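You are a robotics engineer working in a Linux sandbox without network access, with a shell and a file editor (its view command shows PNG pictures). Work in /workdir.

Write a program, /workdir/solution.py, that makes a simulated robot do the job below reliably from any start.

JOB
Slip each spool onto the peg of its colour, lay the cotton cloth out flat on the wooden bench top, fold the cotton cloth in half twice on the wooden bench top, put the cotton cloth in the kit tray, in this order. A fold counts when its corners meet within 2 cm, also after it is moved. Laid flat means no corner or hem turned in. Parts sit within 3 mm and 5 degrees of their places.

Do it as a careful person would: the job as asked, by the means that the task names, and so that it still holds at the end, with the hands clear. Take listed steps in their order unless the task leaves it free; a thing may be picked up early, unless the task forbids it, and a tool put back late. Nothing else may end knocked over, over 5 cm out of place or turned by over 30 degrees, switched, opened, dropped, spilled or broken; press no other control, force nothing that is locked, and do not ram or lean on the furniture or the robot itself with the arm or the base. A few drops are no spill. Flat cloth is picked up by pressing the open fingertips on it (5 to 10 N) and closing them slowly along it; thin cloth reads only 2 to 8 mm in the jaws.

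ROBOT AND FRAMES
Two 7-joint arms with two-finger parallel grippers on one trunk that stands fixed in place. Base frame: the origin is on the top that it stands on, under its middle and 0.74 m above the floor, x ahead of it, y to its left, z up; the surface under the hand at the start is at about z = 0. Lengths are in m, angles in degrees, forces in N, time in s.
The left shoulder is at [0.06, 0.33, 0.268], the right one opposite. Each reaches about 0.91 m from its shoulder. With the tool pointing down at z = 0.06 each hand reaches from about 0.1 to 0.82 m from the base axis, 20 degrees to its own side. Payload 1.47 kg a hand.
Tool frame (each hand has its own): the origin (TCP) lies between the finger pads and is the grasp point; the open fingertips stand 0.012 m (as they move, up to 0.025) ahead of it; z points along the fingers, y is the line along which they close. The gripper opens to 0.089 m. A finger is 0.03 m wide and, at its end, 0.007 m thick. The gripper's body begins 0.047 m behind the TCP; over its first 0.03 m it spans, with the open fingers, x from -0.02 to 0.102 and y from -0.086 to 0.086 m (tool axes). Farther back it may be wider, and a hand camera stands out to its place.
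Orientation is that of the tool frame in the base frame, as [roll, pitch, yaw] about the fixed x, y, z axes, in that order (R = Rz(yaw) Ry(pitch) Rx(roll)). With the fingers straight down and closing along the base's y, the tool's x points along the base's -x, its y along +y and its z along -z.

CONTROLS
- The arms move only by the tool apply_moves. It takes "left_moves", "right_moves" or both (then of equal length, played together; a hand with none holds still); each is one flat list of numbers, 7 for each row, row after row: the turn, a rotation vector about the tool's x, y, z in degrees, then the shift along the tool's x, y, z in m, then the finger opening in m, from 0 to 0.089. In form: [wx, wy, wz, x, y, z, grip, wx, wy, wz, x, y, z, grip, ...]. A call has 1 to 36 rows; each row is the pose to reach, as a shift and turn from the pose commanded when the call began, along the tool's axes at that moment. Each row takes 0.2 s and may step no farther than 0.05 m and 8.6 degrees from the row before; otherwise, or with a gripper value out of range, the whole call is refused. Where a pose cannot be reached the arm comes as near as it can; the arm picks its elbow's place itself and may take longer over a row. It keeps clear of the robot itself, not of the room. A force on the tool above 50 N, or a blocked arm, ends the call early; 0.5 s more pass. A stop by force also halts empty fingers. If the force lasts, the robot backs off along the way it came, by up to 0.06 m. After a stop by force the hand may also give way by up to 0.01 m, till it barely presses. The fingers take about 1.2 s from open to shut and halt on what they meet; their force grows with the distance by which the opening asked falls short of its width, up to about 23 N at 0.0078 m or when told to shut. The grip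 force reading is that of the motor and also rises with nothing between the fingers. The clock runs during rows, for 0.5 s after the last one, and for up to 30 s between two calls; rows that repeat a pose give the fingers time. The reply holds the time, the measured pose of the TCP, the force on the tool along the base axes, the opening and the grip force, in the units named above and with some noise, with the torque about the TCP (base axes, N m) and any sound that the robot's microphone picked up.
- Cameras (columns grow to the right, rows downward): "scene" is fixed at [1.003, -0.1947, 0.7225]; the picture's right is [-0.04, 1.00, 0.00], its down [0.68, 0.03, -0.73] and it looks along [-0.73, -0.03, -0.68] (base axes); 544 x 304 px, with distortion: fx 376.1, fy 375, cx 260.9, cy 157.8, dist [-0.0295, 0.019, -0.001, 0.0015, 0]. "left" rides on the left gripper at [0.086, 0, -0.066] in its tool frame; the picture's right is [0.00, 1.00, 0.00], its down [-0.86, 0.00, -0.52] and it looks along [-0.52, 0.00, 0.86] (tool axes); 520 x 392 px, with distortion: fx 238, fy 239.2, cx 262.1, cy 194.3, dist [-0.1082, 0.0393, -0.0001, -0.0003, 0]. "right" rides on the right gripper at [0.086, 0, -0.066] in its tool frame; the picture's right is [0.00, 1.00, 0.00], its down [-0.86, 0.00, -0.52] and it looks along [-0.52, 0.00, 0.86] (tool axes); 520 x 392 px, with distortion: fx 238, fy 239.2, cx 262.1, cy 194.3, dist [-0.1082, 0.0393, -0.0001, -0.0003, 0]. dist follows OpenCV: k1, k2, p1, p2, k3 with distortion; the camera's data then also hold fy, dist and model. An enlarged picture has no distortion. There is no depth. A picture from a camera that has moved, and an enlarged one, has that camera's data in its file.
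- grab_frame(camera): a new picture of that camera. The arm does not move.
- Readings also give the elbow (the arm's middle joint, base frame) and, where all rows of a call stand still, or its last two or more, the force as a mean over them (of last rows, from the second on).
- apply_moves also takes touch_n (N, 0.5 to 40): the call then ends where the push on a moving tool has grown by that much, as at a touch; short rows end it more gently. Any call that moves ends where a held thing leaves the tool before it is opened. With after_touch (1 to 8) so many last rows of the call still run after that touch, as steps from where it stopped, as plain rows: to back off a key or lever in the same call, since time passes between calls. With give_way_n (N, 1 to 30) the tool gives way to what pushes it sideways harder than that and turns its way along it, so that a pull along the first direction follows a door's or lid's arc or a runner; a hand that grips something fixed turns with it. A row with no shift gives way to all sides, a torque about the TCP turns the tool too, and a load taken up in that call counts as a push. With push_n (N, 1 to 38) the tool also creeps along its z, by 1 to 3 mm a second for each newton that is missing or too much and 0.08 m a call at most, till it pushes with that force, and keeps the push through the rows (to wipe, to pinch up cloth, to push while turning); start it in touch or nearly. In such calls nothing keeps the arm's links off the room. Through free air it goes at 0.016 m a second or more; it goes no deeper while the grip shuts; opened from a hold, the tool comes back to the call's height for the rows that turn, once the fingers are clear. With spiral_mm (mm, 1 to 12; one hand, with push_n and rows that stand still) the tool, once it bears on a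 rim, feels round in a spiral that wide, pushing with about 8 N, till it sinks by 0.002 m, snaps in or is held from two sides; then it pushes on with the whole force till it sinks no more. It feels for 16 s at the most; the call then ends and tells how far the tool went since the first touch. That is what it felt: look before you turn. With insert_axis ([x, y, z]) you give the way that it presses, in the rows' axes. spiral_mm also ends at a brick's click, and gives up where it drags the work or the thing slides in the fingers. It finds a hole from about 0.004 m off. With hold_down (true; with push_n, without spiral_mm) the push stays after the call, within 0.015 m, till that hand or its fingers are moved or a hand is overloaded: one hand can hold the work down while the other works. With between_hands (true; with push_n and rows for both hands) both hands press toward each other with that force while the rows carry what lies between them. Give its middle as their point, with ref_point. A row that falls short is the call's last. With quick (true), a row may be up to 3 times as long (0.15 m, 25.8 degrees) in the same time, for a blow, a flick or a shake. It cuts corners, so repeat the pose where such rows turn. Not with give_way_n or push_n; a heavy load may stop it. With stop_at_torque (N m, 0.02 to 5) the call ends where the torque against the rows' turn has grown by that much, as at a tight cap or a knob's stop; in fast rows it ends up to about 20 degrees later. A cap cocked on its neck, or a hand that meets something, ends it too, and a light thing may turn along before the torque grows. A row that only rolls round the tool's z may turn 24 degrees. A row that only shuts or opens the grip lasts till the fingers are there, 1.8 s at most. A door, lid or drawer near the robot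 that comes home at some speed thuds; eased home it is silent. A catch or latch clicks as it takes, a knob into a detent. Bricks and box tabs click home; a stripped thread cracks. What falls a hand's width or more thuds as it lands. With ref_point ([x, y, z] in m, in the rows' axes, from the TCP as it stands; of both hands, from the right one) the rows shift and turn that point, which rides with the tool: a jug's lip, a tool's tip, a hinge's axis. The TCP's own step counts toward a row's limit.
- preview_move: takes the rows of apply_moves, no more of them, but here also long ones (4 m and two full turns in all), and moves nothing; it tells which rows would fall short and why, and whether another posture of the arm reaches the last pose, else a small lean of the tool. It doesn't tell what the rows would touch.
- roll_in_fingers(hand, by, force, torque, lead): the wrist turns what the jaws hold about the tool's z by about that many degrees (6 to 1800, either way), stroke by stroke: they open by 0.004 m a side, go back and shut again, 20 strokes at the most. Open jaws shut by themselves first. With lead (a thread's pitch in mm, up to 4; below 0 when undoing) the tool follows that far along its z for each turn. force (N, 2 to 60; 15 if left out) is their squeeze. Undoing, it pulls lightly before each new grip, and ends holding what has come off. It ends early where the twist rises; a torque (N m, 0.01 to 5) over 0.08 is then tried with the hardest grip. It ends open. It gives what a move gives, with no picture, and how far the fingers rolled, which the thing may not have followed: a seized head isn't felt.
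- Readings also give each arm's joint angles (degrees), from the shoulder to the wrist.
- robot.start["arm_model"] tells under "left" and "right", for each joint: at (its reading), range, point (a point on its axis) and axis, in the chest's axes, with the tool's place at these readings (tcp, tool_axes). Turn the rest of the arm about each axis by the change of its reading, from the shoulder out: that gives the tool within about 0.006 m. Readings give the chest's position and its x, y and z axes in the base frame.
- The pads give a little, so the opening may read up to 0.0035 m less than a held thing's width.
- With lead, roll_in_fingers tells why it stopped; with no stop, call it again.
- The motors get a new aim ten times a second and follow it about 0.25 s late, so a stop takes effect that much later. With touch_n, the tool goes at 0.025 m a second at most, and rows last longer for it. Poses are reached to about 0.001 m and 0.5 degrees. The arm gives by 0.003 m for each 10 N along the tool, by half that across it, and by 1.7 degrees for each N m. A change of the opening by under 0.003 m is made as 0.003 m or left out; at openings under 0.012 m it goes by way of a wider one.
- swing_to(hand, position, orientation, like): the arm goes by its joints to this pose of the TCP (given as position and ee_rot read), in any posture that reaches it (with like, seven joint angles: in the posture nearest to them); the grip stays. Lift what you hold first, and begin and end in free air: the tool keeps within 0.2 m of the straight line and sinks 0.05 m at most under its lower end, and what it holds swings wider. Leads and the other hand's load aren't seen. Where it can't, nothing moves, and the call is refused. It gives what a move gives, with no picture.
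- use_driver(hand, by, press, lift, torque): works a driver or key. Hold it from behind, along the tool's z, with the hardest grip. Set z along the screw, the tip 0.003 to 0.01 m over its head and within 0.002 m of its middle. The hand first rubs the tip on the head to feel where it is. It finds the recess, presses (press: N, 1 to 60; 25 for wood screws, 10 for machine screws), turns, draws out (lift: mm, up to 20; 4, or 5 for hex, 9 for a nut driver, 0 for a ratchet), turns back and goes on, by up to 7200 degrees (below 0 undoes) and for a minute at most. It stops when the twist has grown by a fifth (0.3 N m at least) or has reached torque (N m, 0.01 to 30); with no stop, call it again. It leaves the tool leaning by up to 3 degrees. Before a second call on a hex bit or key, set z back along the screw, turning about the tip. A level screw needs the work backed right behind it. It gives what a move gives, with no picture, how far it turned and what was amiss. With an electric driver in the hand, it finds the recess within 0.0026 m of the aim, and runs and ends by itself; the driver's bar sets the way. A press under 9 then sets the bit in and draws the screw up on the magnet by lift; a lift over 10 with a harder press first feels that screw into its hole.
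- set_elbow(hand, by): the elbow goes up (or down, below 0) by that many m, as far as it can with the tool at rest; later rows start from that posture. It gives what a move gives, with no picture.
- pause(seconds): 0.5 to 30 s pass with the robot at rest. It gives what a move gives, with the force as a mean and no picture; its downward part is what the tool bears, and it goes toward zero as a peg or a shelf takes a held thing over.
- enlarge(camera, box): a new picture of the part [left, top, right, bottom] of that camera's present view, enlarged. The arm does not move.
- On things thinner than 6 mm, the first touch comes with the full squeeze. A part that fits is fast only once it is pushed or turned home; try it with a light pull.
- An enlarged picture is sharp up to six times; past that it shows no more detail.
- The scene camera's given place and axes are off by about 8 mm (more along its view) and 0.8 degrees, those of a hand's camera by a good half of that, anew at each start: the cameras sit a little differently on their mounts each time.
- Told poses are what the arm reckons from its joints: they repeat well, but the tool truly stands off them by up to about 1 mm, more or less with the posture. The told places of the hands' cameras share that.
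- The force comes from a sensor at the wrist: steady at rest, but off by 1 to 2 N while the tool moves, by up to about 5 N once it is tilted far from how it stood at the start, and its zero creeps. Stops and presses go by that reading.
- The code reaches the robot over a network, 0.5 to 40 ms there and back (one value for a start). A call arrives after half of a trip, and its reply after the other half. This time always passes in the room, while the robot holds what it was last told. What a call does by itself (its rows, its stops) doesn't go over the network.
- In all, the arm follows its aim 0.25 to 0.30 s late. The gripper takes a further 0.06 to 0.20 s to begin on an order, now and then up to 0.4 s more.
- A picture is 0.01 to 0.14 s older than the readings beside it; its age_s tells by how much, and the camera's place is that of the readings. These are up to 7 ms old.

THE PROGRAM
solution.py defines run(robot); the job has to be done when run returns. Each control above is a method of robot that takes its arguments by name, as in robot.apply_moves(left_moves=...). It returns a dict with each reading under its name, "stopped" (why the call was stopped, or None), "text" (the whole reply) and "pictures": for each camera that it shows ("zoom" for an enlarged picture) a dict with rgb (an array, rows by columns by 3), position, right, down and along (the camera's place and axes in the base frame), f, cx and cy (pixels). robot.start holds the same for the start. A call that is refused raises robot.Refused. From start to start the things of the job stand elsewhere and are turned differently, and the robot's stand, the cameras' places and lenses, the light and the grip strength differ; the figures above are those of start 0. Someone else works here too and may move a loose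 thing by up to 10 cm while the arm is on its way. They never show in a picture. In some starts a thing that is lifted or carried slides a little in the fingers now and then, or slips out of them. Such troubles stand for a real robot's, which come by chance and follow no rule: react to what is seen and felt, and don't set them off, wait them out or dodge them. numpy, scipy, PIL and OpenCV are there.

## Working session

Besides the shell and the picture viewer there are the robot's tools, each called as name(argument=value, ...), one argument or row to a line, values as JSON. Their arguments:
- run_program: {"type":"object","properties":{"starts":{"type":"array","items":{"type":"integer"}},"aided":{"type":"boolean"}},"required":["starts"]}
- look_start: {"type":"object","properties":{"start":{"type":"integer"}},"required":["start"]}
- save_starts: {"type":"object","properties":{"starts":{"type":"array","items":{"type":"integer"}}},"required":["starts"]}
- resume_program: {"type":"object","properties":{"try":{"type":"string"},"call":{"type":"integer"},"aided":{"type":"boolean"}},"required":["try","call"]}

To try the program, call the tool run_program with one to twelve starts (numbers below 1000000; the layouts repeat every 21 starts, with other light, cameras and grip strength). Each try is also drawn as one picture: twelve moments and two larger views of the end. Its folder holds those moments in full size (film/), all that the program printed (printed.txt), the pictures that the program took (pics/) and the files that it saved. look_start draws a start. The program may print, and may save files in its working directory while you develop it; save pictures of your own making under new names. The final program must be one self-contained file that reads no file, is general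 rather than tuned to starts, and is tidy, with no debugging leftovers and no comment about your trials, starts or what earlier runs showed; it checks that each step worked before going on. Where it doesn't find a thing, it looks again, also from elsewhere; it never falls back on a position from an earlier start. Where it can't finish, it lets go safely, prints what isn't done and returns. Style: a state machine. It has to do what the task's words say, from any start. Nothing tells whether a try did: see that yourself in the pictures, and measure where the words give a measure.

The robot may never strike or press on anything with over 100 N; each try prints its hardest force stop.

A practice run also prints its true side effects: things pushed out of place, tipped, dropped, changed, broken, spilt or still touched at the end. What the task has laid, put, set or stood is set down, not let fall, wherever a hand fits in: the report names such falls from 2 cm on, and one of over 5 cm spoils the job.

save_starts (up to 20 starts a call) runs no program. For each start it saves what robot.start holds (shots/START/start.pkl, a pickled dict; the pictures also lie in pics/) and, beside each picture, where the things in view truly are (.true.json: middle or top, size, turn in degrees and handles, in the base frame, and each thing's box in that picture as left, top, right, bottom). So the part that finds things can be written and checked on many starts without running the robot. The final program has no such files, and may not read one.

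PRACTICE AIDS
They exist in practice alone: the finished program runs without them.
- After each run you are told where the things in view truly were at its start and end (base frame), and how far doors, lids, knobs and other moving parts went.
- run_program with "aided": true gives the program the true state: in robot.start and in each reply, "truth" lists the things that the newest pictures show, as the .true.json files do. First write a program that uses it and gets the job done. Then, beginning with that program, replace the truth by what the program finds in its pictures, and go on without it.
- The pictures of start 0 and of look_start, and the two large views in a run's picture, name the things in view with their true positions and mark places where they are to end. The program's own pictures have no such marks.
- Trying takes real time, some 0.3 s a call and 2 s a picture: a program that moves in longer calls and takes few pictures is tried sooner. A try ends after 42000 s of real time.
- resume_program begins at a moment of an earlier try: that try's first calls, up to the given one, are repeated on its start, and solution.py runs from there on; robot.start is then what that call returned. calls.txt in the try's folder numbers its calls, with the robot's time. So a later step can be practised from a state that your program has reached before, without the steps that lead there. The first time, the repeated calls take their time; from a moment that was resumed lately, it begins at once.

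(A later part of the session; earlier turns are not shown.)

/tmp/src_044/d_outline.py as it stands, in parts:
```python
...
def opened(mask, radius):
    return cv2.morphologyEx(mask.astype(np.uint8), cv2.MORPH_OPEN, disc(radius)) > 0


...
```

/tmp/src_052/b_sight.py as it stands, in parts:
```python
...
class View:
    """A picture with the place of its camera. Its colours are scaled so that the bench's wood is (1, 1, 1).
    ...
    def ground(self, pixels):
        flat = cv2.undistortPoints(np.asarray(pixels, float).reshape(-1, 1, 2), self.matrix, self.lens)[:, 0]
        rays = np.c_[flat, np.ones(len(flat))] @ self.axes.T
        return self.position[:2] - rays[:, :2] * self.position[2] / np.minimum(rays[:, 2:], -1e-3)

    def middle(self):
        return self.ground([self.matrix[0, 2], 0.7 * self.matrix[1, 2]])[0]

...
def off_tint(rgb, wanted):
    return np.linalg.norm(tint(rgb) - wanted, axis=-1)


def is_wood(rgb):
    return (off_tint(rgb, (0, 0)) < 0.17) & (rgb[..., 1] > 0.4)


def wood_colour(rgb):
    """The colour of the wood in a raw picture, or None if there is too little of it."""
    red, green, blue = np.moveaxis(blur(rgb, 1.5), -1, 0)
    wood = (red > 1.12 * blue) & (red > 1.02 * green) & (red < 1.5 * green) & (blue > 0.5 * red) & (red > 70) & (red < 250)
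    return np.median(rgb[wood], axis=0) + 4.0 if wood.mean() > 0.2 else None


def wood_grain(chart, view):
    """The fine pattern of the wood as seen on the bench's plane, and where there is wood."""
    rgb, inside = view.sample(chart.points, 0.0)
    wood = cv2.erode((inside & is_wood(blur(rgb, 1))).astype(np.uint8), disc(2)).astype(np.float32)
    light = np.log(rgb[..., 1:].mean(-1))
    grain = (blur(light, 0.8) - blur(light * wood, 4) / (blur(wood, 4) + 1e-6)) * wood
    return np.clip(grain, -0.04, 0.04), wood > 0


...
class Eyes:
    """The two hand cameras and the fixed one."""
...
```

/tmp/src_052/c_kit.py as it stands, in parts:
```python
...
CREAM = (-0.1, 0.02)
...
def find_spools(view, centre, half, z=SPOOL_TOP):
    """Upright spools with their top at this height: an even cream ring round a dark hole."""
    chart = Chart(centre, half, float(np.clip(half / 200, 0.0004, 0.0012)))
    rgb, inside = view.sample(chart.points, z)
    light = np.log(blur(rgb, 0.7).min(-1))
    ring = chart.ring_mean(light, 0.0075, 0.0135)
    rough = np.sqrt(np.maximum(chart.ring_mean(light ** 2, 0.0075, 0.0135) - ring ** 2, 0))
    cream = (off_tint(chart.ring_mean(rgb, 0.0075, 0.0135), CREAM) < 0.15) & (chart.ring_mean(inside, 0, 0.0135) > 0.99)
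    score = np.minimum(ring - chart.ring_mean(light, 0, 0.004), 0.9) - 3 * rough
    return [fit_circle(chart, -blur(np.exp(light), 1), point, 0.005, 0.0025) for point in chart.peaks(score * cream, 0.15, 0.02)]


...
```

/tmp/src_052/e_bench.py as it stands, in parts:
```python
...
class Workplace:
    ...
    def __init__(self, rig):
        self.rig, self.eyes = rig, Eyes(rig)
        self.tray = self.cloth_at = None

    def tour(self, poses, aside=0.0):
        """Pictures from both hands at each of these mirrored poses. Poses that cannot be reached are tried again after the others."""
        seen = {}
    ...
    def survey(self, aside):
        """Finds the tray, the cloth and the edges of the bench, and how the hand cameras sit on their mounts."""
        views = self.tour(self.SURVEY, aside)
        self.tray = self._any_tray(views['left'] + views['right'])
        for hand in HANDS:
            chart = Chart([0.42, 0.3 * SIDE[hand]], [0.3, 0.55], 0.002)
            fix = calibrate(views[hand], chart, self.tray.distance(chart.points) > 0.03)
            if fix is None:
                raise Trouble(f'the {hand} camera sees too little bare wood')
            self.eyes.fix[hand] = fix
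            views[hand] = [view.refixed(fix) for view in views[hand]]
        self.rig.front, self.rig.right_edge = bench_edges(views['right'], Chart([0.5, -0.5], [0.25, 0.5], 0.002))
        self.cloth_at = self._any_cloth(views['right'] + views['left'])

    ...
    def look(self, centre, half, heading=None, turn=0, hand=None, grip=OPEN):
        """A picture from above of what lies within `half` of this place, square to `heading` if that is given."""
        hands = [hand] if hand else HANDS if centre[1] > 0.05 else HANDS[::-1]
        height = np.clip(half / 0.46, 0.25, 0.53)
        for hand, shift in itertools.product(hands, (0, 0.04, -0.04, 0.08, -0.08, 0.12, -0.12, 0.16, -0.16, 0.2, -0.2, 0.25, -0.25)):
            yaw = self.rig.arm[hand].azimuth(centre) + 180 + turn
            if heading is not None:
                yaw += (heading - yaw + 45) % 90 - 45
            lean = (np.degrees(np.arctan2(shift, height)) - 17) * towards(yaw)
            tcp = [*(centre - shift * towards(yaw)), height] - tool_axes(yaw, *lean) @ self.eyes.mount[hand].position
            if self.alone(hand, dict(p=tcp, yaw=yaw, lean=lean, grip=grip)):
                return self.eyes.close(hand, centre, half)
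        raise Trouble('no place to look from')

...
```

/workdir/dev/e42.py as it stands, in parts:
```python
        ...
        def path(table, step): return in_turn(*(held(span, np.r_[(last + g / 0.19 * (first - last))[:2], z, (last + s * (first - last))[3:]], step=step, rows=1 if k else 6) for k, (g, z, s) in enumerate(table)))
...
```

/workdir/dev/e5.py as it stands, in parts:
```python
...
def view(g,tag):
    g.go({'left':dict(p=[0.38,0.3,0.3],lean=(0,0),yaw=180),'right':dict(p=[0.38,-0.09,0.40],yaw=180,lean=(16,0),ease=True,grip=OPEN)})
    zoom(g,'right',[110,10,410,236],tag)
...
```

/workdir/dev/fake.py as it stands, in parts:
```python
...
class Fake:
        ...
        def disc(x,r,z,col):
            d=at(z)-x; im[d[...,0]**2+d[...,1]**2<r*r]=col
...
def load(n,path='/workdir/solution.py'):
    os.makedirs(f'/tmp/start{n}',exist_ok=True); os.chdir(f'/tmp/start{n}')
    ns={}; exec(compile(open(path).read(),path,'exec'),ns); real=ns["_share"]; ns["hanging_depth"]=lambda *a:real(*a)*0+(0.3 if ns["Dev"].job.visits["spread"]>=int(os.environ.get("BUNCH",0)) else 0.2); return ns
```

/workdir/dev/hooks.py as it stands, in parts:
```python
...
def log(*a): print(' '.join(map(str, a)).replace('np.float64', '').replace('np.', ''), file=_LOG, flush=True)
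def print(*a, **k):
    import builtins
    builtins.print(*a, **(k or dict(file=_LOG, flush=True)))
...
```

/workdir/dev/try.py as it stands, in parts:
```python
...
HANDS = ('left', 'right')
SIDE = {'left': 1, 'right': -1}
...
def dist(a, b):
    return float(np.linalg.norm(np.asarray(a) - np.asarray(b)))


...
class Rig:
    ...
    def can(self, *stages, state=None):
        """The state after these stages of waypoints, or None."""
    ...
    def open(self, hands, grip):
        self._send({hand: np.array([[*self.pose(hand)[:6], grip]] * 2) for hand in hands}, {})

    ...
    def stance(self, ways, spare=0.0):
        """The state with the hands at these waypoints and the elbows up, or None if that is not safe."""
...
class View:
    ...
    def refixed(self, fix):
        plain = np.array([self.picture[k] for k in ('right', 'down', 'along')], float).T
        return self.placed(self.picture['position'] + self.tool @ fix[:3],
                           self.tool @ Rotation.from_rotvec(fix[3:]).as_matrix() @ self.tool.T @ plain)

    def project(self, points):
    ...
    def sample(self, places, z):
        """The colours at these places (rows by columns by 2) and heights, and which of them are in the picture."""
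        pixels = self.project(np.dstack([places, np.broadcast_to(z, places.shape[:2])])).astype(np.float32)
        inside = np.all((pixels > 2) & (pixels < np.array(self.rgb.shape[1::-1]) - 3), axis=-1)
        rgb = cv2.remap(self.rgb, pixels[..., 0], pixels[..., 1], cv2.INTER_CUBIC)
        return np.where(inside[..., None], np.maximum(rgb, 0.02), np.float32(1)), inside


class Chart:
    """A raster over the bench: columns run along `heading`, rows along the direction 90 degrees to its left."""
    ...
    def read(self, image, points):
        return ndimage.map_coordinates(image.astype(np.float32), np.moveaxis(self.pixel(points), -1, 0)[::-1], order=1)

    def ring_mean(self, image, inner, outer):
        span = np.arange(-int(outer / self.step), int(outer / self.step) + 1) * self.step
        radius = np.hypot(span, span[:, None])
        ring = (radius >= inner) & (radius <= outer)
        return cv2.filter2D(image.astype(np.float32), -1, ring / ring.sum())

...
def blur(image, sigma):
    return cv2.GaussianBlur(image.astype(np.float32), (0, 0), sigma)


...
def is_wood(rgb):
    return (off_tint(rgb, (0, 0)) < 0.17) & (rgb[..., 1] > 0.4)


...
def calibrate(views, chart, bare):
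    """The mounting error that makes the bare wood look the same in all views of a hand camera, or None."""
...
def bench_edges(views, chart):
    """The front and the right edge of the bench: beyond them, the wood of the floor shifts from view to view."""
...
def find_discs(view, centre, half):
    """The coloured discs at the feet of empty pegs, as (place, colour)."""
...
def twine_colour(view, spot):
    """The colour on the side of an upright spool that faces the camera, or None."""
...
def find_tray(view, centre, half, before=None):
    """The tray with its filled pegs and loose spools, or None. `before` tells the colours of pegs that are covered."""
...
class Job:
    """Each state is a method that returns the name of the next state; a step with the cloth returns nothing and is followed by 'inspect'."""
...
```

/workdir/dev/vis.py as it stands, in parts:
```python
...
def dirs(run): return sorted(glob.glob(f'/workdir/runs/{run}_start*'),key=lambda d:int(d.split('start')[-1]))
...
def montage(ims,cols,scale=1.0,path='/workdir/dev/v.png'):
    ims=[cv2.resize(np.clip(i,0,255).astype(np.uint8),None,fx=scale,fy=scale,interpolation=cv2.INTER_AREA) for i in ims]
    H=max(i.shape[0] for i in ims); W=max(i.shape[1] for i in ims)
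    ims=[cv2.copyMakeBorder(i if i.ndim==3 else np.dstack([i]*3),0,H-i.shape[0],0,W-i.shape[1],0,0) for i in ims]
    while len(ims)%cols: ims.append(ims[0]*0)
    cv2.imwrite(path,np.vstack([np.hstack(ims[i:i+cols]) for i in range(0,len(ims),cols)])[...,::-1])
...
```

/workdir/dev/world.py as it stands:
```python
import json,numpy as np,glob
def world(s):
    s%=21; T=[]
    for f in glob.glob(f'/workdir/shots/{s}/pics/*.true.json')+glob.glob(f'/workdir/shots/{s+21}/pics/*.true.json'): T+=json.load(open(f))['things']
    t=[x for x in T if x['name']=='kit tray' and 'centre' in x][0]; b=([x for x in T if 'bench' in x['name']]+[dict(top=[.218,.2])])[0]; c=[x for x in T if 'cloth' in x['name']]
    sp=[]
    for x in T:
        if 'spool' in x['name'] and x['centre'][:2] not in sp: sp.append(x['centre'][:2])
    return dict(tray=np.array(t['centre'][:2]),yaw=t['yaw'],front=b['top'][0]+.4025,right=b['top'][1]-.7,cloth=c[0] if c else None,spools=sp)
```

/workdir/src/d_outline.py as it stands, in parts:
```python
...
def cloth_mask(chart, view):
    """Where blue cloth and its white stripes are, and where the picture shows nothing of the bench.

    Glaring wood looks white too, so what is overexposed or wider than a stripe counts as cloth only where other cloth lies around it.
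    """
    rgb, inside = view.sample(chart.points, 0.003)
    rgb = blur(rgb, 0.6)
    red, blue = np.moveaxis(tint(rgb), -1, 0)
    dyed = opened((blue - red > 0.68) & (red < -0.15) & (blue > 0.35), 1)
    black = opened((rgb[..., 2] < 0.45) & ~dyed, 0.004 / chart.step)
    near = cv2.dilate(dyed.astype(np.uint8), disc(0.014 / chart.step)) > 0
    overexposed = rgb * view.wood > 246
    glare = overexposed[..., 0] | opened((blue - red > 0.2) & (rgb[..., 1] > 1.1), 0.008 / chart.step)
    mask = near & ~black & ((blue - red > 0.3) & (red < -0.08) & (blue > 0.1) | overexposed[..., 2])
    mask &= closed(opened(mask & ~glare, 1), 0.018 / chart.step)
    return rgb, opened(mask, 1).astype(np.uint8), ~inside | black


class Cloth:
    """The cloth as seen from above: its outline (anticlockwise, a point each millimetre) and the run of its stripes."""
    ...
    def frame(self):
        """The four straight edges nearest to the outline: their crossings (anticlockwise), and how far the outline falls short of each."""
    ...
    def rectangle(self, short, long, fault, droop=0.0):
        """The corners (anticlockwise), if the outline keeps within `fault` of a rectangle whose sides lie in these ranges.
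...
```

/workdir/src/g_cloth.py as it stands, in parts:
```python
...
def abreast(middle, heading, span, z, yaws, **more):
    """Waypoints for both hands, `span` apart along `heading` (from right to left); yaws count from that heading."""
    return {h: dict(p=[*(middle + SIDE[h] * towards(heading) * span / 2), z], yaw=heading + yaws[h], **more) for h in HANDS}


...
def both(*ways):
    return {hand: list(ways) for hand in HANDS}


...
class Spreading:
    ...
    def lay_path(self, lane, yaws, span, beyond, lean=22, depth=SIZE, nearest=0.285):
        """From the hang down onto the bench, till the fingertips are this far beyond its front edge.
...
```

```bash
cd /workdir; cat dev/fake.py; cat > /tmp/lp.py <<'E'
import os; os.environ['OMP_NUM_THREADS']=os.environ['OPENBLAS_NUM_THREADS']='1'
import pickle,sys,itertools,numpy as np
ns={}; exec(''.join(open('/workdir/src/'+f).read() for f in sorted(os.listdir('/workdir/src')) if f.endswith('.py')),ns); globals().update(ns)
class R: start=pickle.load(open('/workdir/shots/6/start.pkl','rb')); Refused=Exception
job=Job(R); rig=job.rig; sp=job.spreading
off = both(dict(grip=0.03, rows=3), dict(by=[0.012, 0, 0.035], step=0.015), dict(z=0.11, ease=True))
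for front,lane in ((0.57,-0.075),(0.57,-0.16),(0.62,-0.075),(0.62,-0.3)):
  rig.front=front
  for yl,yr in ((0,0),(180,180),(0,180),(180,0),(90,90),(-90,-90),(90,-90),(-90,90)):
    yaws=dict(left=yl,right=yr); st=rig.stance(abreast(np.array([front-0.27,lane]),90,0.3,0.375,yaws,lean=(0,0),ease=True,grip=0.0))
    o=[]
    if st:
      for depth in (0.33,0.27,0.2,0.1):
        f=next((round(n*1000) for n in np.linspace(front-sp.DEPTH,0.285,4) for lean in (22,10) if rig.can(sp.lay_path(lane,yaws,0.3,-0.07,lean,depth,n),off,state=st)),None); o.append(f)
      o.append(bool(rig.can(sp.lay_path(lane,yaws,0.3,-0.07),off,state=st)))
    print(front,lane,yl,yr,o)
E
python3 /tmp/lp.py
```

```text
# kinematic stand-in for the robot with a crude renderer and a scripted cloth, to catch errors offline
import pickle,numpy as np,json,glob,os,sys,cv2
from scipy.spatial.transform import Rotation
from world import world
WOOD=np.array([205.,171,140]); HANDS=('left','right')
def tinted(t,g): return WOOD*g*np.exp([t[0],0,t[1]])
def tw(a): return np.array([np.cos(np.radians(a)),np.sin(np.radians(a))])
def perp(v): return np.array([-v[1],v[0]])
def unit(v): return v/np.linalg.norm(v)
class Fake:
    class Refused(Exception): pass
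    def __init__(s,n,ns):
        s.start=pickle.load(open(f'/workdir/shots/{n}/start.pkl','rb')); s.ns=ns; s.w=w=world(n); s.rng=np.random.default_rng(n)
        s.r=dict(s.start); s.r['pictures']={}
        s.arm={h:ns['Arm'](h,s.start['arm_model'][h],np.array(s.start['chest position'])) for h in HANDS}
        t=cv2.GaussianBlur(s.rng.normal(size=(1200,1200)).astype(np.float32),(0,0),2.0); s.tex=1+0.035*t/t.std()
        u=tw(w['yaw']); v=perp(u); s.cols=list(ns['COLOURS'].values())
        s.pegs=[w['tray']+0.1275*v+a*u for a in (.09,.03,-.03,-.09)]
        sp=[]
        for p in w['spools']:
            if all(np.linalg.norm(np.subtract(p,q))>0.02 for q in sp): sp.append(np.array(p))
        s.lying={3:float(os.environ['TOPPLE'])} if os.environ.get('TOPPLE') else {}; s.spools=sp; s.held={h:None for h in HANDS}; s.lays=0; s.closed={}
        c=np.array(w['cloth']['own_corners'])[:,:2]; s.hem(c[2],c[3],0.13); s.log=[]
    def hem(s,a,b,depth):
        e=unit(b-a); n=perp(e); s.poly=np.array([a,b,b+n*0.06,(a+b)/2+n*depth*0.8,a+n*0.06]); s.origin=(a+b)/2; s.e=e
    def rect(s,c,t,L,W,e,origin):
        p=perp(t); s.poly=np.array([c+t*L/2*i+p*W/2*j for i,j in ((1,-1),(1,1),(-1,1),(-1,-1))]); s.e=e; s.origin=origin
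    def R(s,h): return Rotation.from_euler('xyz',s.r[h+'_ee_rot'],degrees=True).as_matrix()
    def P(s,h): return np.array(s.r[h+'_position'])
    def _set(s,h,p,R,q):
        s.r[h+'_position']=list(p); s.r[h+'_ee_rot']=list(Rotation.from_matrix(R).as_euler('xyz',degrees=True)); s.r[h+'_joint angles']=list(q)
    def swing_to(s,hand,position,orientation,like):
        s._set(hand,position,Rotation.from_euler('xyz',orientation,degrees=True).as_matrix(),like); s.r['time_s']=round(s.r['time_s']+3.5,1); return dict(s.r)
    def apply_moves(s,left_moves=None,right_moves=None,**o):
        tag=s.ns['Dev'].tag; before={h:(s.P(h),s.R(h)) for h in HANDS}; released=[]
        if left_moves and right_moves: assert len(left_moves)==len(right_moves)
        for h,m in (('left',left_moves),('right',right_moves)):
            if m is None: continue
            m=np.array(m).reshape(-1,7); p0=s.P(h); R0=s.R(h); q=np.array(s.r[h+'_joint angles']); pp,Rp=p0,R0; assert len(m)<=36
            if tag=='spread' and h=='left' and o.get('touch_n',9)<2: m=m.copy(); d=np.linalg.norm(p0-s.P('right')); m[:,3:6]*=(0.329-d)/(0.345-d)
            for row in m:
                p=p0+R0@row[3:6]; R=R0@Rotation.from_rotvec(row[:3],degrees=True).as_matrix()
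                assert np.linalg.norm(p-pp)<=0.05 and s.ns['turn_between'](R,Rp)<=8.6,('row too long',np.linalg.norm(p-pp),s.ns['turn_between'](R,Rp))
                q2=s.arm[h].inverse(q,p,R,steps=30); q=q if q2 is None else q2; pp,Rp=p,R
            s._set(h,p,R,q); g=m[-1,6]; pad=(p+0.012*R[:,2])
            if g==0 and s.held[h] is None:
                k=[i for i,x in enumerate(s.spools) if np.linalg.norm(x-pad[:2])<0.01]
                s.held[h]=k[0] if k and tag=='mount_spools' else 'cloth'; s.closed[h]=pad[:2]
            elif g>0.01 and s.held[h] is not None:
                if s.held[h]=='cloth': released.append(h)
                else: s.spools[s.held[h]]=(before[h][0]+0.012*before[h][1][:,2])[:2]; s.lying.pop(s.held[h],0)
                s.held[h]=None
            s.r[h+'_width']=g if s.held[h] is None else 0.004 if s.held[h]=='cloth' else 0.033; s.r[h+'_gripper_force']=22 if g==0 else 0
            s.r[h+'_force']=[0,0,o.get('push_n',0)]
            if 'push_n' in o and tag in ('haul','bring_out','turn_round') and (h=='right' or right_moves is None):
                D=R@R0.T; s.poly=(s.poly-p0[:2])@D[:2,:2].T+p[:2]; s.origin=s.poly.mean(0)
        if released:
            mid=np.mean([before[h][0][:2] for h in released],axis=0); X=np.array([1.,0])
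            if tag=='spread' and len(released)==2:
                s.lays+=1; s.rect(mid+[0.009-0.325+0.1775,0],X,0.355,0.355,perp(X),mid)
                if s.lays<int(os.environ.get('LAYS',1)): p=s.poly; s.poly=np.array([p[0],p[1]-0.06*perp(X),p[1]-0.12*X,p[2],p[3]])
            elif tag=='spread':
                a,b=s.poly[:2].copy(); d=mid-s.closed[released[0]]; near=np.linalg.norm(a-s.closed[released[0]])<np.linalg.norm(b-s.closed[released[0]])
                if near: a=a+d; b=a+unit(b-a)*min(np.linalg.norm(b-a),0.28)
                else: b=b+d; a=b+unit(a-b)*min(np.linalg.norm(b-a),0.28)
                s.hem(a,b,0.16)
            elif tag=='fold_once': s.rect(mid+[0,0.01-0.0885],X,0.355,0.177,X,mid)
            elif tag=='fold_twice' and mid[0]>s.w['front']-0.1: pass
            elif tag=='fold_twice': c=np.array([s.poly[:,0].min()+0.089,s.poly[:,1].mean()]); s.rect(c,X,0.177,0.177,X,c)
            elif tag=='stow':
                d=s.ns['Dev'].job.place.tray.bay; t=tw(s.w['yaw']); s.rect(d,t,0.177,0.177,t,d)
        if tag=='feel_edge' and o.get('touch_n')==3:
            s.r['right_position'][0]=s.w['front']+0.0196; return dict(s.r,stopped='touch')
        s.r['time_s']=round(s.r['time_s']+0.5+0.2*(len(left_moves or right_moves)//7),1); return dict(s.r)
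    def pause(s,seconds): return dict(s.r)
    def camera(s,h):
        R=s.R(h); return dict(position=s.P(h)+R@[0.086,0,-0.066],right=R@[0,1,0.],down=R@[-0.8562,0,-0.5167],along=R@[-0.5167,0,0.8562],f=238.,cx=262.1,cy=194.3)
    def render(s,c):
        X,Y=np.meshgrid((np.arange(520)-c['cx'])/c['f'],(np.arange(392)-c['cy'])/c['f']); ray=X[...,None]*c['right']+Y[...,None]*c['down']+c['along']
        k=-1/np.minimum(ray[...,2:],-1e-3); at=lambda z:c['position'][:2]+ray[...,:2]*k*(c['position'][2]-z)
        p=at(0); on=(p[...,0]<s.w['front']+0.011)&(p[...,1]>s.w['right']-0.015); q=np.where(on[...,None],p,at(-0.74)); q=((q+1.2)/0.002).astype(np.float32)
        im=cv2.remap(s.tex,q[...,0],q[...,1],cv2.INTER_LINEAR,borderMode=cv2.BORDER_WRAP)[...,None]*WOOD
        def disc(x,r,z,col):
            d=at(z)-x; im[d[...,0]**2+d[...,1]**2<r*r]=col
        for x,col in zip(s.pegs,s.cols): disc(x,0.021,0.007,tinted(col,0.5))
        p=at(0.003); inside=np.zeros(p.shape[:2],bool)
        for a,b in zip(s.poly,np.roll(s.poly,-1,0)):
            inside^=((a[1]>p[...,1])!=(b[1]>p[...,1]))&(p[...,0]<(b[0]-a[0])*(p[...,1]-a[1])/(b[1]-a[1]+1e-12)+a[0])
        inside&=p[...,0]<s.w['front']+0.021
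        white=np.cos(2*np.pi*((p-s.origin)@s.e-0.0045)/0.0236)>0.75
        im[inside]=tinted((-0.45,0.65),0.55); im[inside&white]=tinted((-0.2,0.25),1.1)
        for i,x in enumerate(s.spools):
            if i in s.held.values(): continue
            if i in s.lying:
                d=at(0.026)-x; a=tw(s.lying[i]); u,v=np.abs(d@a),np.abs(d@perp(a)); im[(u<0.021)&(v<0.017)]=tinted((-0.1,0.02),1.2); im[(u<0.0175)&(v<0.0155)]=tinted(s.cols[i],0.5); continue
            for z in (0.008,0.016,0.024,0.032,0.04): disc(x,0.015,z,tinted(s.cols[i],0.5))
            disc(x,0.017,0.048,tinted((-0.1,0.02),1.2)); disc(x,0.005,0.048,WOOD*0.3)
        return dict(c,rgb=np.clip(cv2.GaussianBlur(im,(0,0),0.6)-4,0,255).astype(np.uint8))
    def grab_frame(s,camera): return dict(stopped=None,pictures={camera:s.start['pictures']['scene'] if camera=='scene' else s.render(s.camera(camera))})
    def enlarge(s,camera,box):
        c=s.camera(camera); k=520/(box[2]-box[0])/1.07; assert min(box)>=0 and box[2]<=520 and box[3]<=392
        c.update(f=238*k,cx=260+(c['cx']-(box[0]+box[2])/2)*k,cy=196+(c['cy']-(box[1]+box[3])/2)*k); return dict(stopped=None,pictures={'zoom':s.render(c)})
def load(n,path='/workdir/solution.py'):
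    os.makedirs(f'/tmp/start{n}',exist_ok=True); os.chdir(f'/tmp/start{n}')
    ns={}; exec(compile(open(path).read(),path,'exec'),ns); real=ns["_share"]; ns["hanging_depth"]=lambda *a:real(*a)*0+(0.3 if ns["Dev"].job.visits["spread"]>=int(os.environ.get("BUNCH",0)) else 0.2); return ns
0.57 -0.075 0 0 [285, 229, 201, 201, False]
0.57 -0.075 180 180 [285, 229, 201, 201, False]
0.57 -0.075 0 180 [285, 229, 201, 201, False]
0.57 -0.075 180 0 [285, 229, 201, 201, False]
0.57 -0.075 90 90 [285, 229, 201, 201, False]
0.57 -0.075 -90 -90 [285, 229, 201, 201, False]
0.57 -0.075 90 -90 [285, 229, 201, 201, False]
0.57 -0.075 -90 90 [285, 229, 201, 201, False]
0.57 -0.16 0 0 [229, 201, 201, 201, True]
0.57 -0.16 180 180 [229, 201, 201, 201, True]
0.57 -0.16 0 180 [229, 201, 201, 201, True]
0.57 -0.16 180 0 [229, 201, 201, 201, True]
0.57 -0.16 90 90 [229, 201, 201, 201, True]
0.57 -0.16 -90 -90 []
0.57 -0.16 90 -90 []
0.57 -0.16 -90 90 [229, 201, 201, 201, True]
0.62 -0.075 0 0 [285, 251, 251, 251, True]
0.62 -0.075 180 180 [285, 251, 251, 251, True]
0.62 -0.075 0 180 [285, 251, 251, 251, True]
0.62 -0.075 180 0 [285, 251, 251, 251, True]
0.62 -0.075 90 90 [285, 251, 251, 251, True]
0.62 -0.075 -90 -90 [285, 251, 251, 251, True]
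0.62 -0.075 90 -90 [285, 251, 251, 251, True]
0.62 -0.075 -90 90 [285, 251, 251, 251, True]
0.62 -0.3 0 0 [285, 251, 262, 251, True]
0.62 -0.3 180 180 [285, 251, 262, 251, True]
0.62 -0.3 0 180 [285, 251, 262, 251, True]
0.62 -0.3 180 0 [285, 251, 262, 251, True]
0.62 -0.3 90 90 [285, 251, 262, 251, True]
0.62 -0.3 -90 -90 [285, 251, 262, 251, True]
0.62 -0.3 90 -90 [285, 251, 262, 251, True]
0.62 -0.3 -90 90 [285, 251, 262, 251, True]
```

```bash
cd /workdir; sed -i 's/ns\["hanging_depth"\]=lambda/ns["hanging_depths"]=lambda/' dev/fake.py; cat > /tmp/cal.py <<'E'
import sys; sys.path.insert(0,'/workdir/dev')
from vis import *
def wg(chart, view):
    rgb, inside = view.sample(chart.points, 0.0)
    soft=blur(rgb,1); raw=soft*view.wood
    clipped=(raw[...,0]>250)&(raw[...,1]>1.03*raw[...,2])&(raw[...,1]>200)
    wood = cv2.erode((inside & (is_wood(soft)|clipped)).astype(np.uint8), disc(2)).astype(np.float32)
    light = np.log(rgb[..., 1:].mean(-1))
    grain = (blur(light, 0.8) - blur(light * wood, 4) / (blur(wood, 4) + 1e-6)) * wood
    return np.clip(grain, -0.04, 0.04), wood > 0
ns['wood_grain']=wg
d='/workdir/runs/052_start175'
ims=[]
for hand in HANDS:
  fs=sorted(glob.glob(f'{d}/k*_survey_{hand}.pkl'))
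  for grp in (fs[:4],fs[4:8],fs[8:]):
    views=[load(f,np.zeros(6)) for f in grp]
    chart = Chart([0.42, 0.3 * SIDE[hand]], [0.3, 0.55], 0.002)
    fix=calibrate(views,chart,np.linalg.norm(chart.points-[0.356,0.22],axis=-1)>0.2)
    print(hand,len(grp),None if fix is None else (fix[:3]*1000,np.degrees(fix[3:])))
    if fix is not None:
        vs=[v.refixed(fix) for v in views]
        print('  edges',bench_edges(vs, Chart([0.5, -0.5], [0.25, 0.5], 0.002)) if hand=='right' else bench_edges(vs, Chart([0.5, 0.0], [0.25, 0.4], 0.002)))
    if hand=='right' and not ims:
        for v in views: ims.append(np.clip(wg(chart,v)[0]*3000+128,0,255))
montage(ims,4,1)
sys.path.insert(0,'/workdir/dev'); from world import world; w=world(7); print(w['front'],w['right'])
E
python3 /tmp/cal.py
```

```text
left 4 (array([-0.445, -5.212,  1.67 ]), array([0.436, 0.178, 0.036]))
  edges [ 0.619 -0.385]
left 4 (array([ 0.923, -5.273,  2.438]), array([ 0.472,  0.091, -0.594]))
  edges [ 0.621 -0.385]
left 3 (array([ 1.274, -5.878,  2.732]), array([ 0.345,  0.079, -0.029]))
  edges [ 0.617 -0.385]
right 4 (array([ 4.681,  0.806, -2.787]), array([-0.194, -0.026,  0.059]))
  edges [ 0.621 -0.559]
right 4 (array([ 4.027,  0.679, -2.635]), array([-0.253,  0.118,  0.421]))
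  edges [ 0.609 -0.565]
right 3 (array([ 5.299,  1.825, -3.434]), array([-0.137,  0.103, -0.594]))
  edges [ 0.615 -0.461]
0.6205 -0.57
```

View /workdir/dev/v.png

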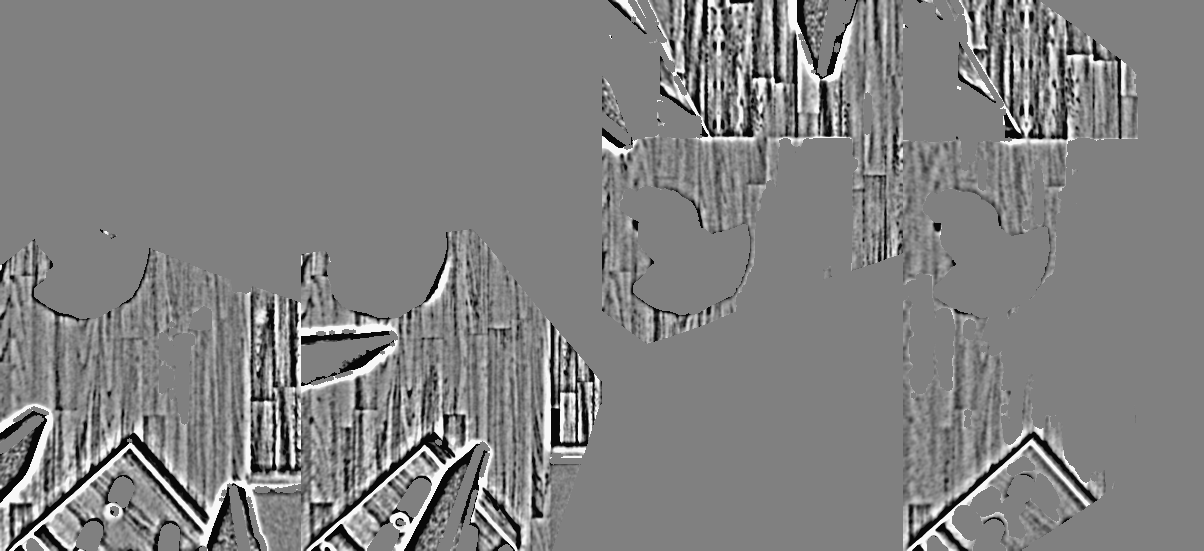

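```bash
cd /workdir; python3 - <<'E'
p='src/b_sight.py'; s=open(p).read()
s=s.replace('''def is_wood(rgb):
    return (off_tint(rgb, (0, 0)) < 0.17) & (rgb[..., 1] > 0.4)
''','''def is_wood(rgb, view):
    """Wood is told by its tint; where it is overexposed, by being still yellowish."""
    red, green, blue = np.moveaxis(rgb * view.wood, -1, 0)
    return (off_tint(rgb, (0, 0)) < 0.17) & (rgb[..., 1] > 0.4) | (red > 250) & (green > 200) & (green > 1.03 * blue)
''').replace('is_wood(blur(rgb, 1))','is_wood(blur(rgb, 1), view)')
open(p,'w').write(s)
E
grep -n "is_wood" src/*.py; cat > /tmp/bright.py <<'E'
import sys; sys.path.insert(0,'/workdir/dev')
from vis import *
def bright(f,level):
    v=load(f); g=level/v.wood[1]; p=dict(v.picture); p['rgb']=np.clip(p['rgb']*g,0,255).astype(np.uint8)
    w=wood_colour(p['rgb']); u=View(p,v.tool,Eyes.WOOD if w is None else w,pickle.load(open(f,'rb'))['fix']); return v,u
if __name__=='__main__':
  for level in (230,265,290):
    E=[];bad=0
    for d in dirs('052')[::2]+dirs('049')[::3]:
        for f in sorted(glob.glob(d+'/k*_inspect[012]_right.pkl'))[-7:]:
            v,u=bright(f,level); c=[t for t in v.truth if 'own_corners' in t][0]; m=np.array(c['centre'][:2])
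            a,b=Cloth(v,m,0.33),Cloth(u,m,0.33); fa,fb=a.frame(),b.frame()
            form=next((k for k in ('flat','strip','packet') if a.rectangle(*Job.SHAPES[k]) is not None),None)
            if form:
                if b.rectangle(*Job.SHAPES[form]) is None: bad+=1
                if fb: E.append(max(np.linalg.norm(fb[0]-x,axis=1).min() for x in fa[0])*1000)
    print(level,'cloth',len(E),'lost',bad,'corner diff',np.percentile(E,[50,90,100]))
    n=ok=0; S=[];D=[]
    for d in dirs('052')+dirs('049'):
        fs=sorted(glob.glob(d+'/k*_mount_spools_left.pkl'))
        if not fs: continue
        v,u=bright(fs[0],level); ta,tb=(find_tray(x,x.middle(),0.35) for x in (v,u))
        if ta: n+=1; ok+=bool(tb and len(tb.loose)==len(ta.loose))
        for f in fs[1:3]:
            v,u=bright(f,level); m=v.ground([260,196])[0]
            for fn,L in ((find_spools,S),(lambda *a:[p for p,_ in find_discs(*a)],D)):
                for p in fn(v,m,0.06):
                    q=min((dist(p,q) for q in fn(u,m,0.06)),default=1); L.append(q*1000)
                    if L is S and twine_colour(v,p)!=twine_colour(u,p): print('  twine',twine_colour(v,p),twine_colour(u,p))
    print('  trays',ok,n,'spools',np.sort(S)[[len(S)//2,-3,-2,-1]],len(S),'discs',np.sort(D)[[len(D)//2,-3,-2,-1]],len(D))
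E
time python3 /tmp/bright.py
```

```text
src/b_sight.py:114:def is_wood(rgb, view):
src/b_sight.py:130:    wood = cv2.erode((inside & is_wood(blur(rgb, 1), view)).astype(np.uint8), disc(2)).astype(np.float32)
230 cloth 62 lost 3 corner diff [0.994 2.696 6.809]
  trays 21 21 spools [0.013 0.032 0.032 0.06 ] 23 discs [0.021 0.044 0.058 0.542] 24
265 cloth 63 lost 5 corner diff [ 2.108  4.523 47.156]
  trays 15 21 spools [0.032 0.064 0.069 0.096] 23 discs [0.024 0.043 0.058 0.088] 24
290 cloth 62 lost 8 corner diff [  2.698   5.524 193.777]
  trays 1 21 spools [   0.044    0.076    0.096 1000.   ] 23 discs [0.028 0.053 0.063 0.089] 24
real	1m50.650s
user	1m40.438s
sys	0m4.605s
```

```bash
cd /workdir; python3 - <<'E'
p='src/c_kit.py'; s=open(p).read()
s=s.replace('''    cream = (off_tint(chart.ring_mean(rgb, 0.0075, 0.0135), CREAM) < 0.15) & (chart.ring_mean(inside, 0, 0.0135) > 0.99)
''','''    colour = chart.ring_mean(rgb, 0.0075, 0.0135)
    cream = ((off_tint(colour, CREAM) < 0.15) | ((colour * view.wood).min(-1) > 215)) & (chart.ring_mean(inside, 0, 0.0135) > 0.99)
''').replace('an even cream ring round a dark hole','an even ring, cream or overexposed, round a dark hole')
open(p,'w').write(s)
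E
cat > /tmp/b2.py <<'E'
exec(open('/tmp/bright.py').read().split("if __name__")[0])
ims=[]
for level in (200,265,290):
    o=[]
    for d in dirs('052')+dirs('049'):
        fs=sorted(glob.glob(d+'/k*_mount_spools_left.pkl'))
        for f in fs[:1]+fs[-1:]:
            v,u=bright(f,level); sa,sb=(find_spools(x,x.middle(),0.35) for x in (v,u)); da,db=(find_discs(x,x.middle(),0.35) for x in (v,u))
            o.append(f'{len(sa)}{len(sb)}/{len(da)}{len(db)}')
            if level==265 and (len(sa)!=len(sb) or len(da)!=len(db)) and len(ims)<4: ims.append(u.picture['rgb'])
    print(level,*o)
for d in dirs('052')[::2]+dirs('049')[::3]:
    for f in sorted(glob.glob(d+'/k*_inspect[012]_right.pkl'))[-7:]:
        v,u=bright(f,265); c=[t for t in v.truth if 'own_corners' in t][0]; m=np.array(c['centre'][:2])
        a,b=Cloth(v,m,0.33),Cloth(u,m,0.33)
        form=next((k for k in ('flat','strip','packet') if a.rectangle(*Job.SHAPES[k]) is not None),None)
        if form and b.rectangle(*Job.SHAPES[form]) is None:
            fr=b.frame(); print(f,form,fr and (np.linalg.norm(fr[0]-np.roll(fr[0],1,0),axis=1),fr[1]),b.cut.sum())
            im=u.picture['rgb'].copy()
            for p in u.project(np.c_[b.outline,np.full(len(b.outline),0.003)]).astype(int): cv2.circle(im,p,0,(255,0,0),-1)
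            ims.append(im)
montage(ims,4,1)
E
time python3 /tmp/b2.py
```

```text
200 44/44 44/00 44/44 44/00 44/44 44/00 44/44 44/00 44/44 44/11 44/44 44/00 44/44 44/11 44/44 44/00 44/44 44/00 44/44 44/00 11/00 00/11 44/44 44/00 44/44 44/00 44/44 44/00 44/44 44/00 44/44 44/00 44/44 44/00 44/44 44/11 44/44 44/00 44/44 44/00 44/44 44/00 11/00 00/11 44/44 44/00
265 44/44 44/00 44/44 44/00 44/44 44/00 44/44 44/00 44/44 44/11 44/44 44/00 44/44 44/12 44/44 44/00 44/44 44/00 44/44 44/00 11/00 00/11 44/44 44/00 44/44 45/00 44/44 44/00 44/44 44/00 44/44 44/00 44/44 44/00 44/44 44/11 44/44 44/00 44/44 44/00 44/44 44/00 11/00 00/11 44/44 44/00
290 44/44 44/00 44/44 44/00 45/44 45/00 44/44 44/00 44/44 45/11 45/44 44/00 44/44 44/12 44/44 44/00 44/44 44/00 44/44 44/00 11/00 00/11 44/44 44/00 45/44 45/00 45/44 45/00 44/44 44/00 44/44 44/00 44/44 44/00 44/44 45/11 44/44 44/00 44/44 45/00 44/44 44/00 11/00 00/11 44/44 44/00
/workdir/runs/052_start184/k121_inspect0_right.pkl flat (array([0.346, 0.349, 0.344, 0.339]), array([0.007, 0.003, 0.003, 0.005])) 0
/workdir/runs/052_start184/k145_inspect0_right.pkl flat (array([0.345, 0.35 , 0.346, 0.342]), array([0.006, 0.002, 0.001, 0.004])) 0
/workdir/runs/049_start157/k173_inspect1_right.pkl strip (array([0.316, 0.169, 0.333, 0.169]), array([0.   , 0.001, 0.   , 0.001])) 0
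/workdir/runs/049_start157/k202_inspect2_right.pkl packet (array([0.18 , 0.117, 0.176, 0.193]), array([0.007, 0.009, 0.009, 0.004])) 0
/workdir/runs/049_start157/k211_inspect2_right.pkl packet (array([0.139, 0.125, 0.158, 0.194]), array([0.006, 0.004, 0.012, 0.004])) 0
real	1m51.837s
user	1m39.882s
sys	0m8.832s
```

View /workdir/dev/v.png

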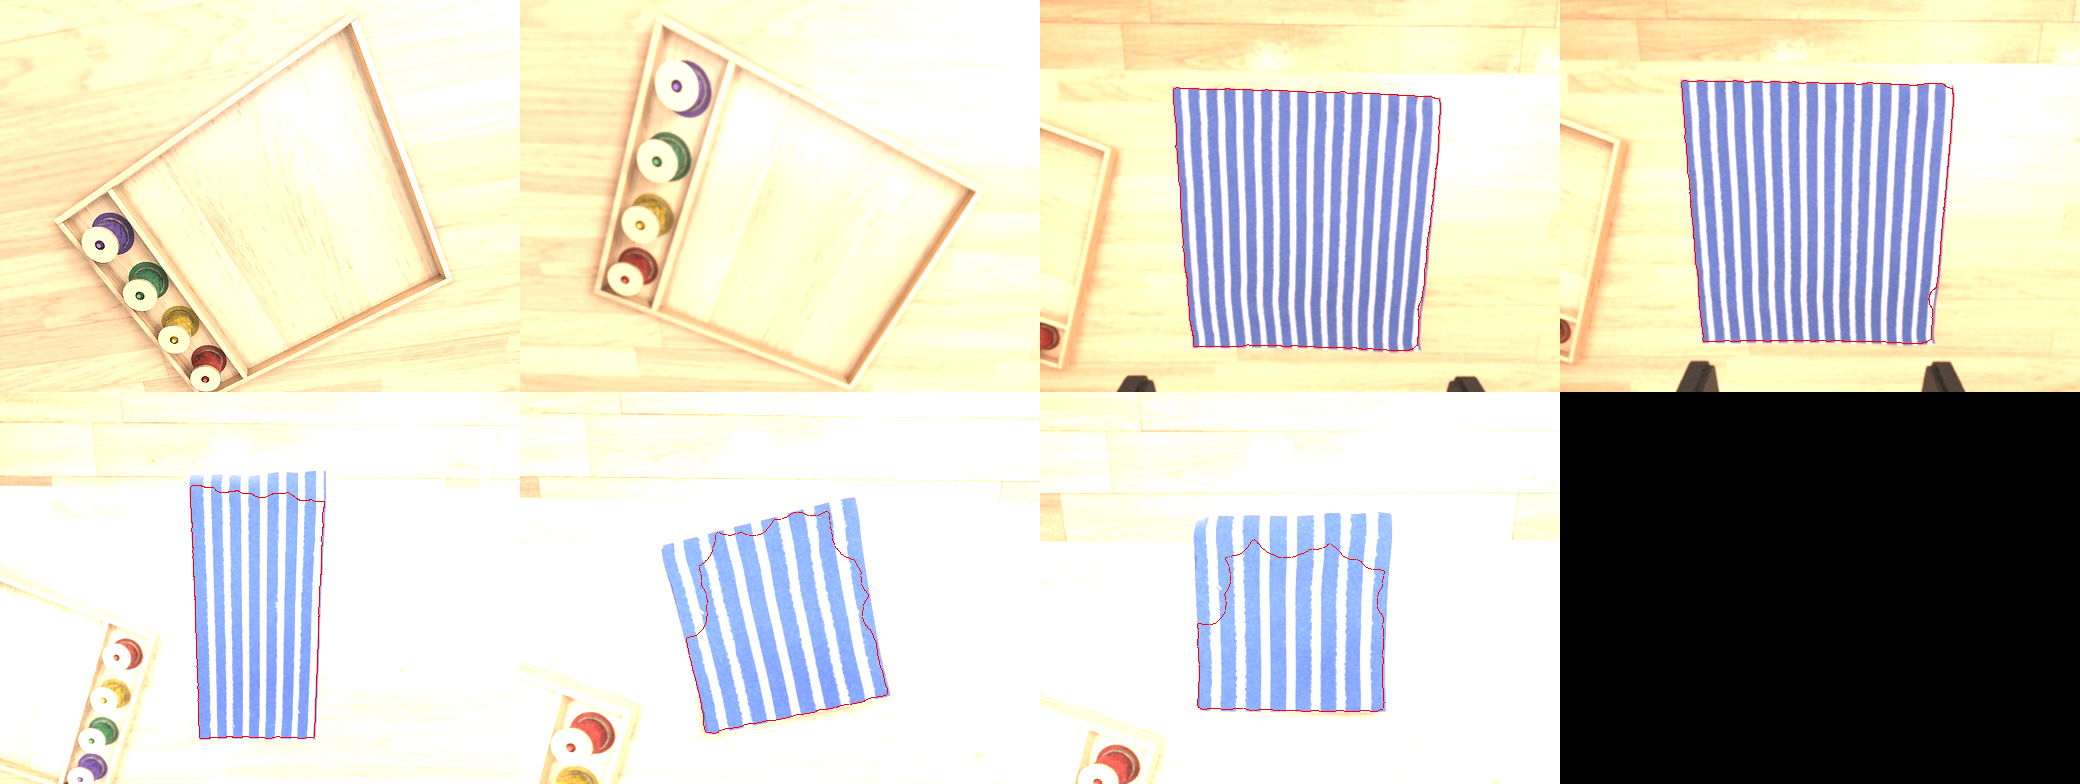

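```bash
cd /workdir; python3 - <<'E'
p='src/d_outline.py'; s=open(p).read()
s=s.replace("opened((blue - red > 0.2) & (rgb[..., 1] > 1.1), 0.008","opened((blue - red > 0.2) & (rgb[..., 1] > 1.1) & ~dyed, 0.008")
open(p,'w').write(s)
p='src/e_bench.py'; s=open(p).read()
s=s.replace('''        self.tray = self.cloth_at = None

''','''        self.tray = self.cloth_at = None
        self.dazzled = dict.fromkeys(HANDS, False)

''',1)
s=s.replace('''            self.eyes.fix[hand] = fix
''','''            self.eyes.fix[hand] = fix
            self.dazzled[hand] = np.mean([view.picture['rgb'][..., 1] > 250 for view in views[hand]]) > 0.3
''')
s=s.replace('''        """A picture from above of what lies within `half` of this place, square to `heading` if that is given."""
        hands = [hand] if hand else HANDS if centre[1] > 0.05 else HANDS[::-1]
''','''        """A picture from above of what lies within `half` of this place, square to `heading` if that is given.

        It is taken by the hand on that side, unless its camera is overexposed.
        """
        hands = [hand] if hand else sorted(HANDS if centre[1] > 0.05 else HANDS[::-1], key=self.dazzled.get)
''')
open(p,'w').write(s)
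E
cat > /tmp/dz.py <<'E'
import glob,pickle,numpy as np
o=[]
for run in ('041','043','044','045','049','052'):
  for d in glob.glob(f'/workdir/runs/{run}_start*'):
    for h in ('left','right'):
        fs=sorted(glob.glob(f'{d}/k*_survey_{h}.pkl'))[:4]
        if fs: o.append((round(float(np.mean([pickle.load(open(f,'rb'))['pic']['rgb'][...,1]>250 for f in fs])),3),h,d[-12:]))
print(sorted(o)[-10:])
E
python3 /tmp/dz.py; sed -i 's/for level in (230,265,290)/for level in (200,265)/' /tmp/bright.py; python3 /tmp/bright.py
```

```text
[(0.015, 'right', '043_start137'), (0.015, 'right', '044_start137'), (0.016, 'right', '043_start133'), (0.017, 'left', '043_start127'), (0.017, 'left', '043_start132'), (0.022, 'left', '044_start136'), (0.05, 'left', '045_start151'), (0.067, 'right', '049_start157'), (0.19, 'right', '043_start132'), (0.52, 'right', '052_start175')]
200 cloth 63 lost 0 corner diff [0.31  0.886 2.797]
  trays 21 21 spools [0.008 0.015 0.015 0.017] 23 discs [0.012 0.041 0.042 0.517] 24
265 cloth 63 lost 3 corner diff [2.108 3.996 8.542]
  trays 21 21 spools [0.032 0.064 0.069 0.096] 23 discs [0.024 0.043 0.058 0.088] 24
```

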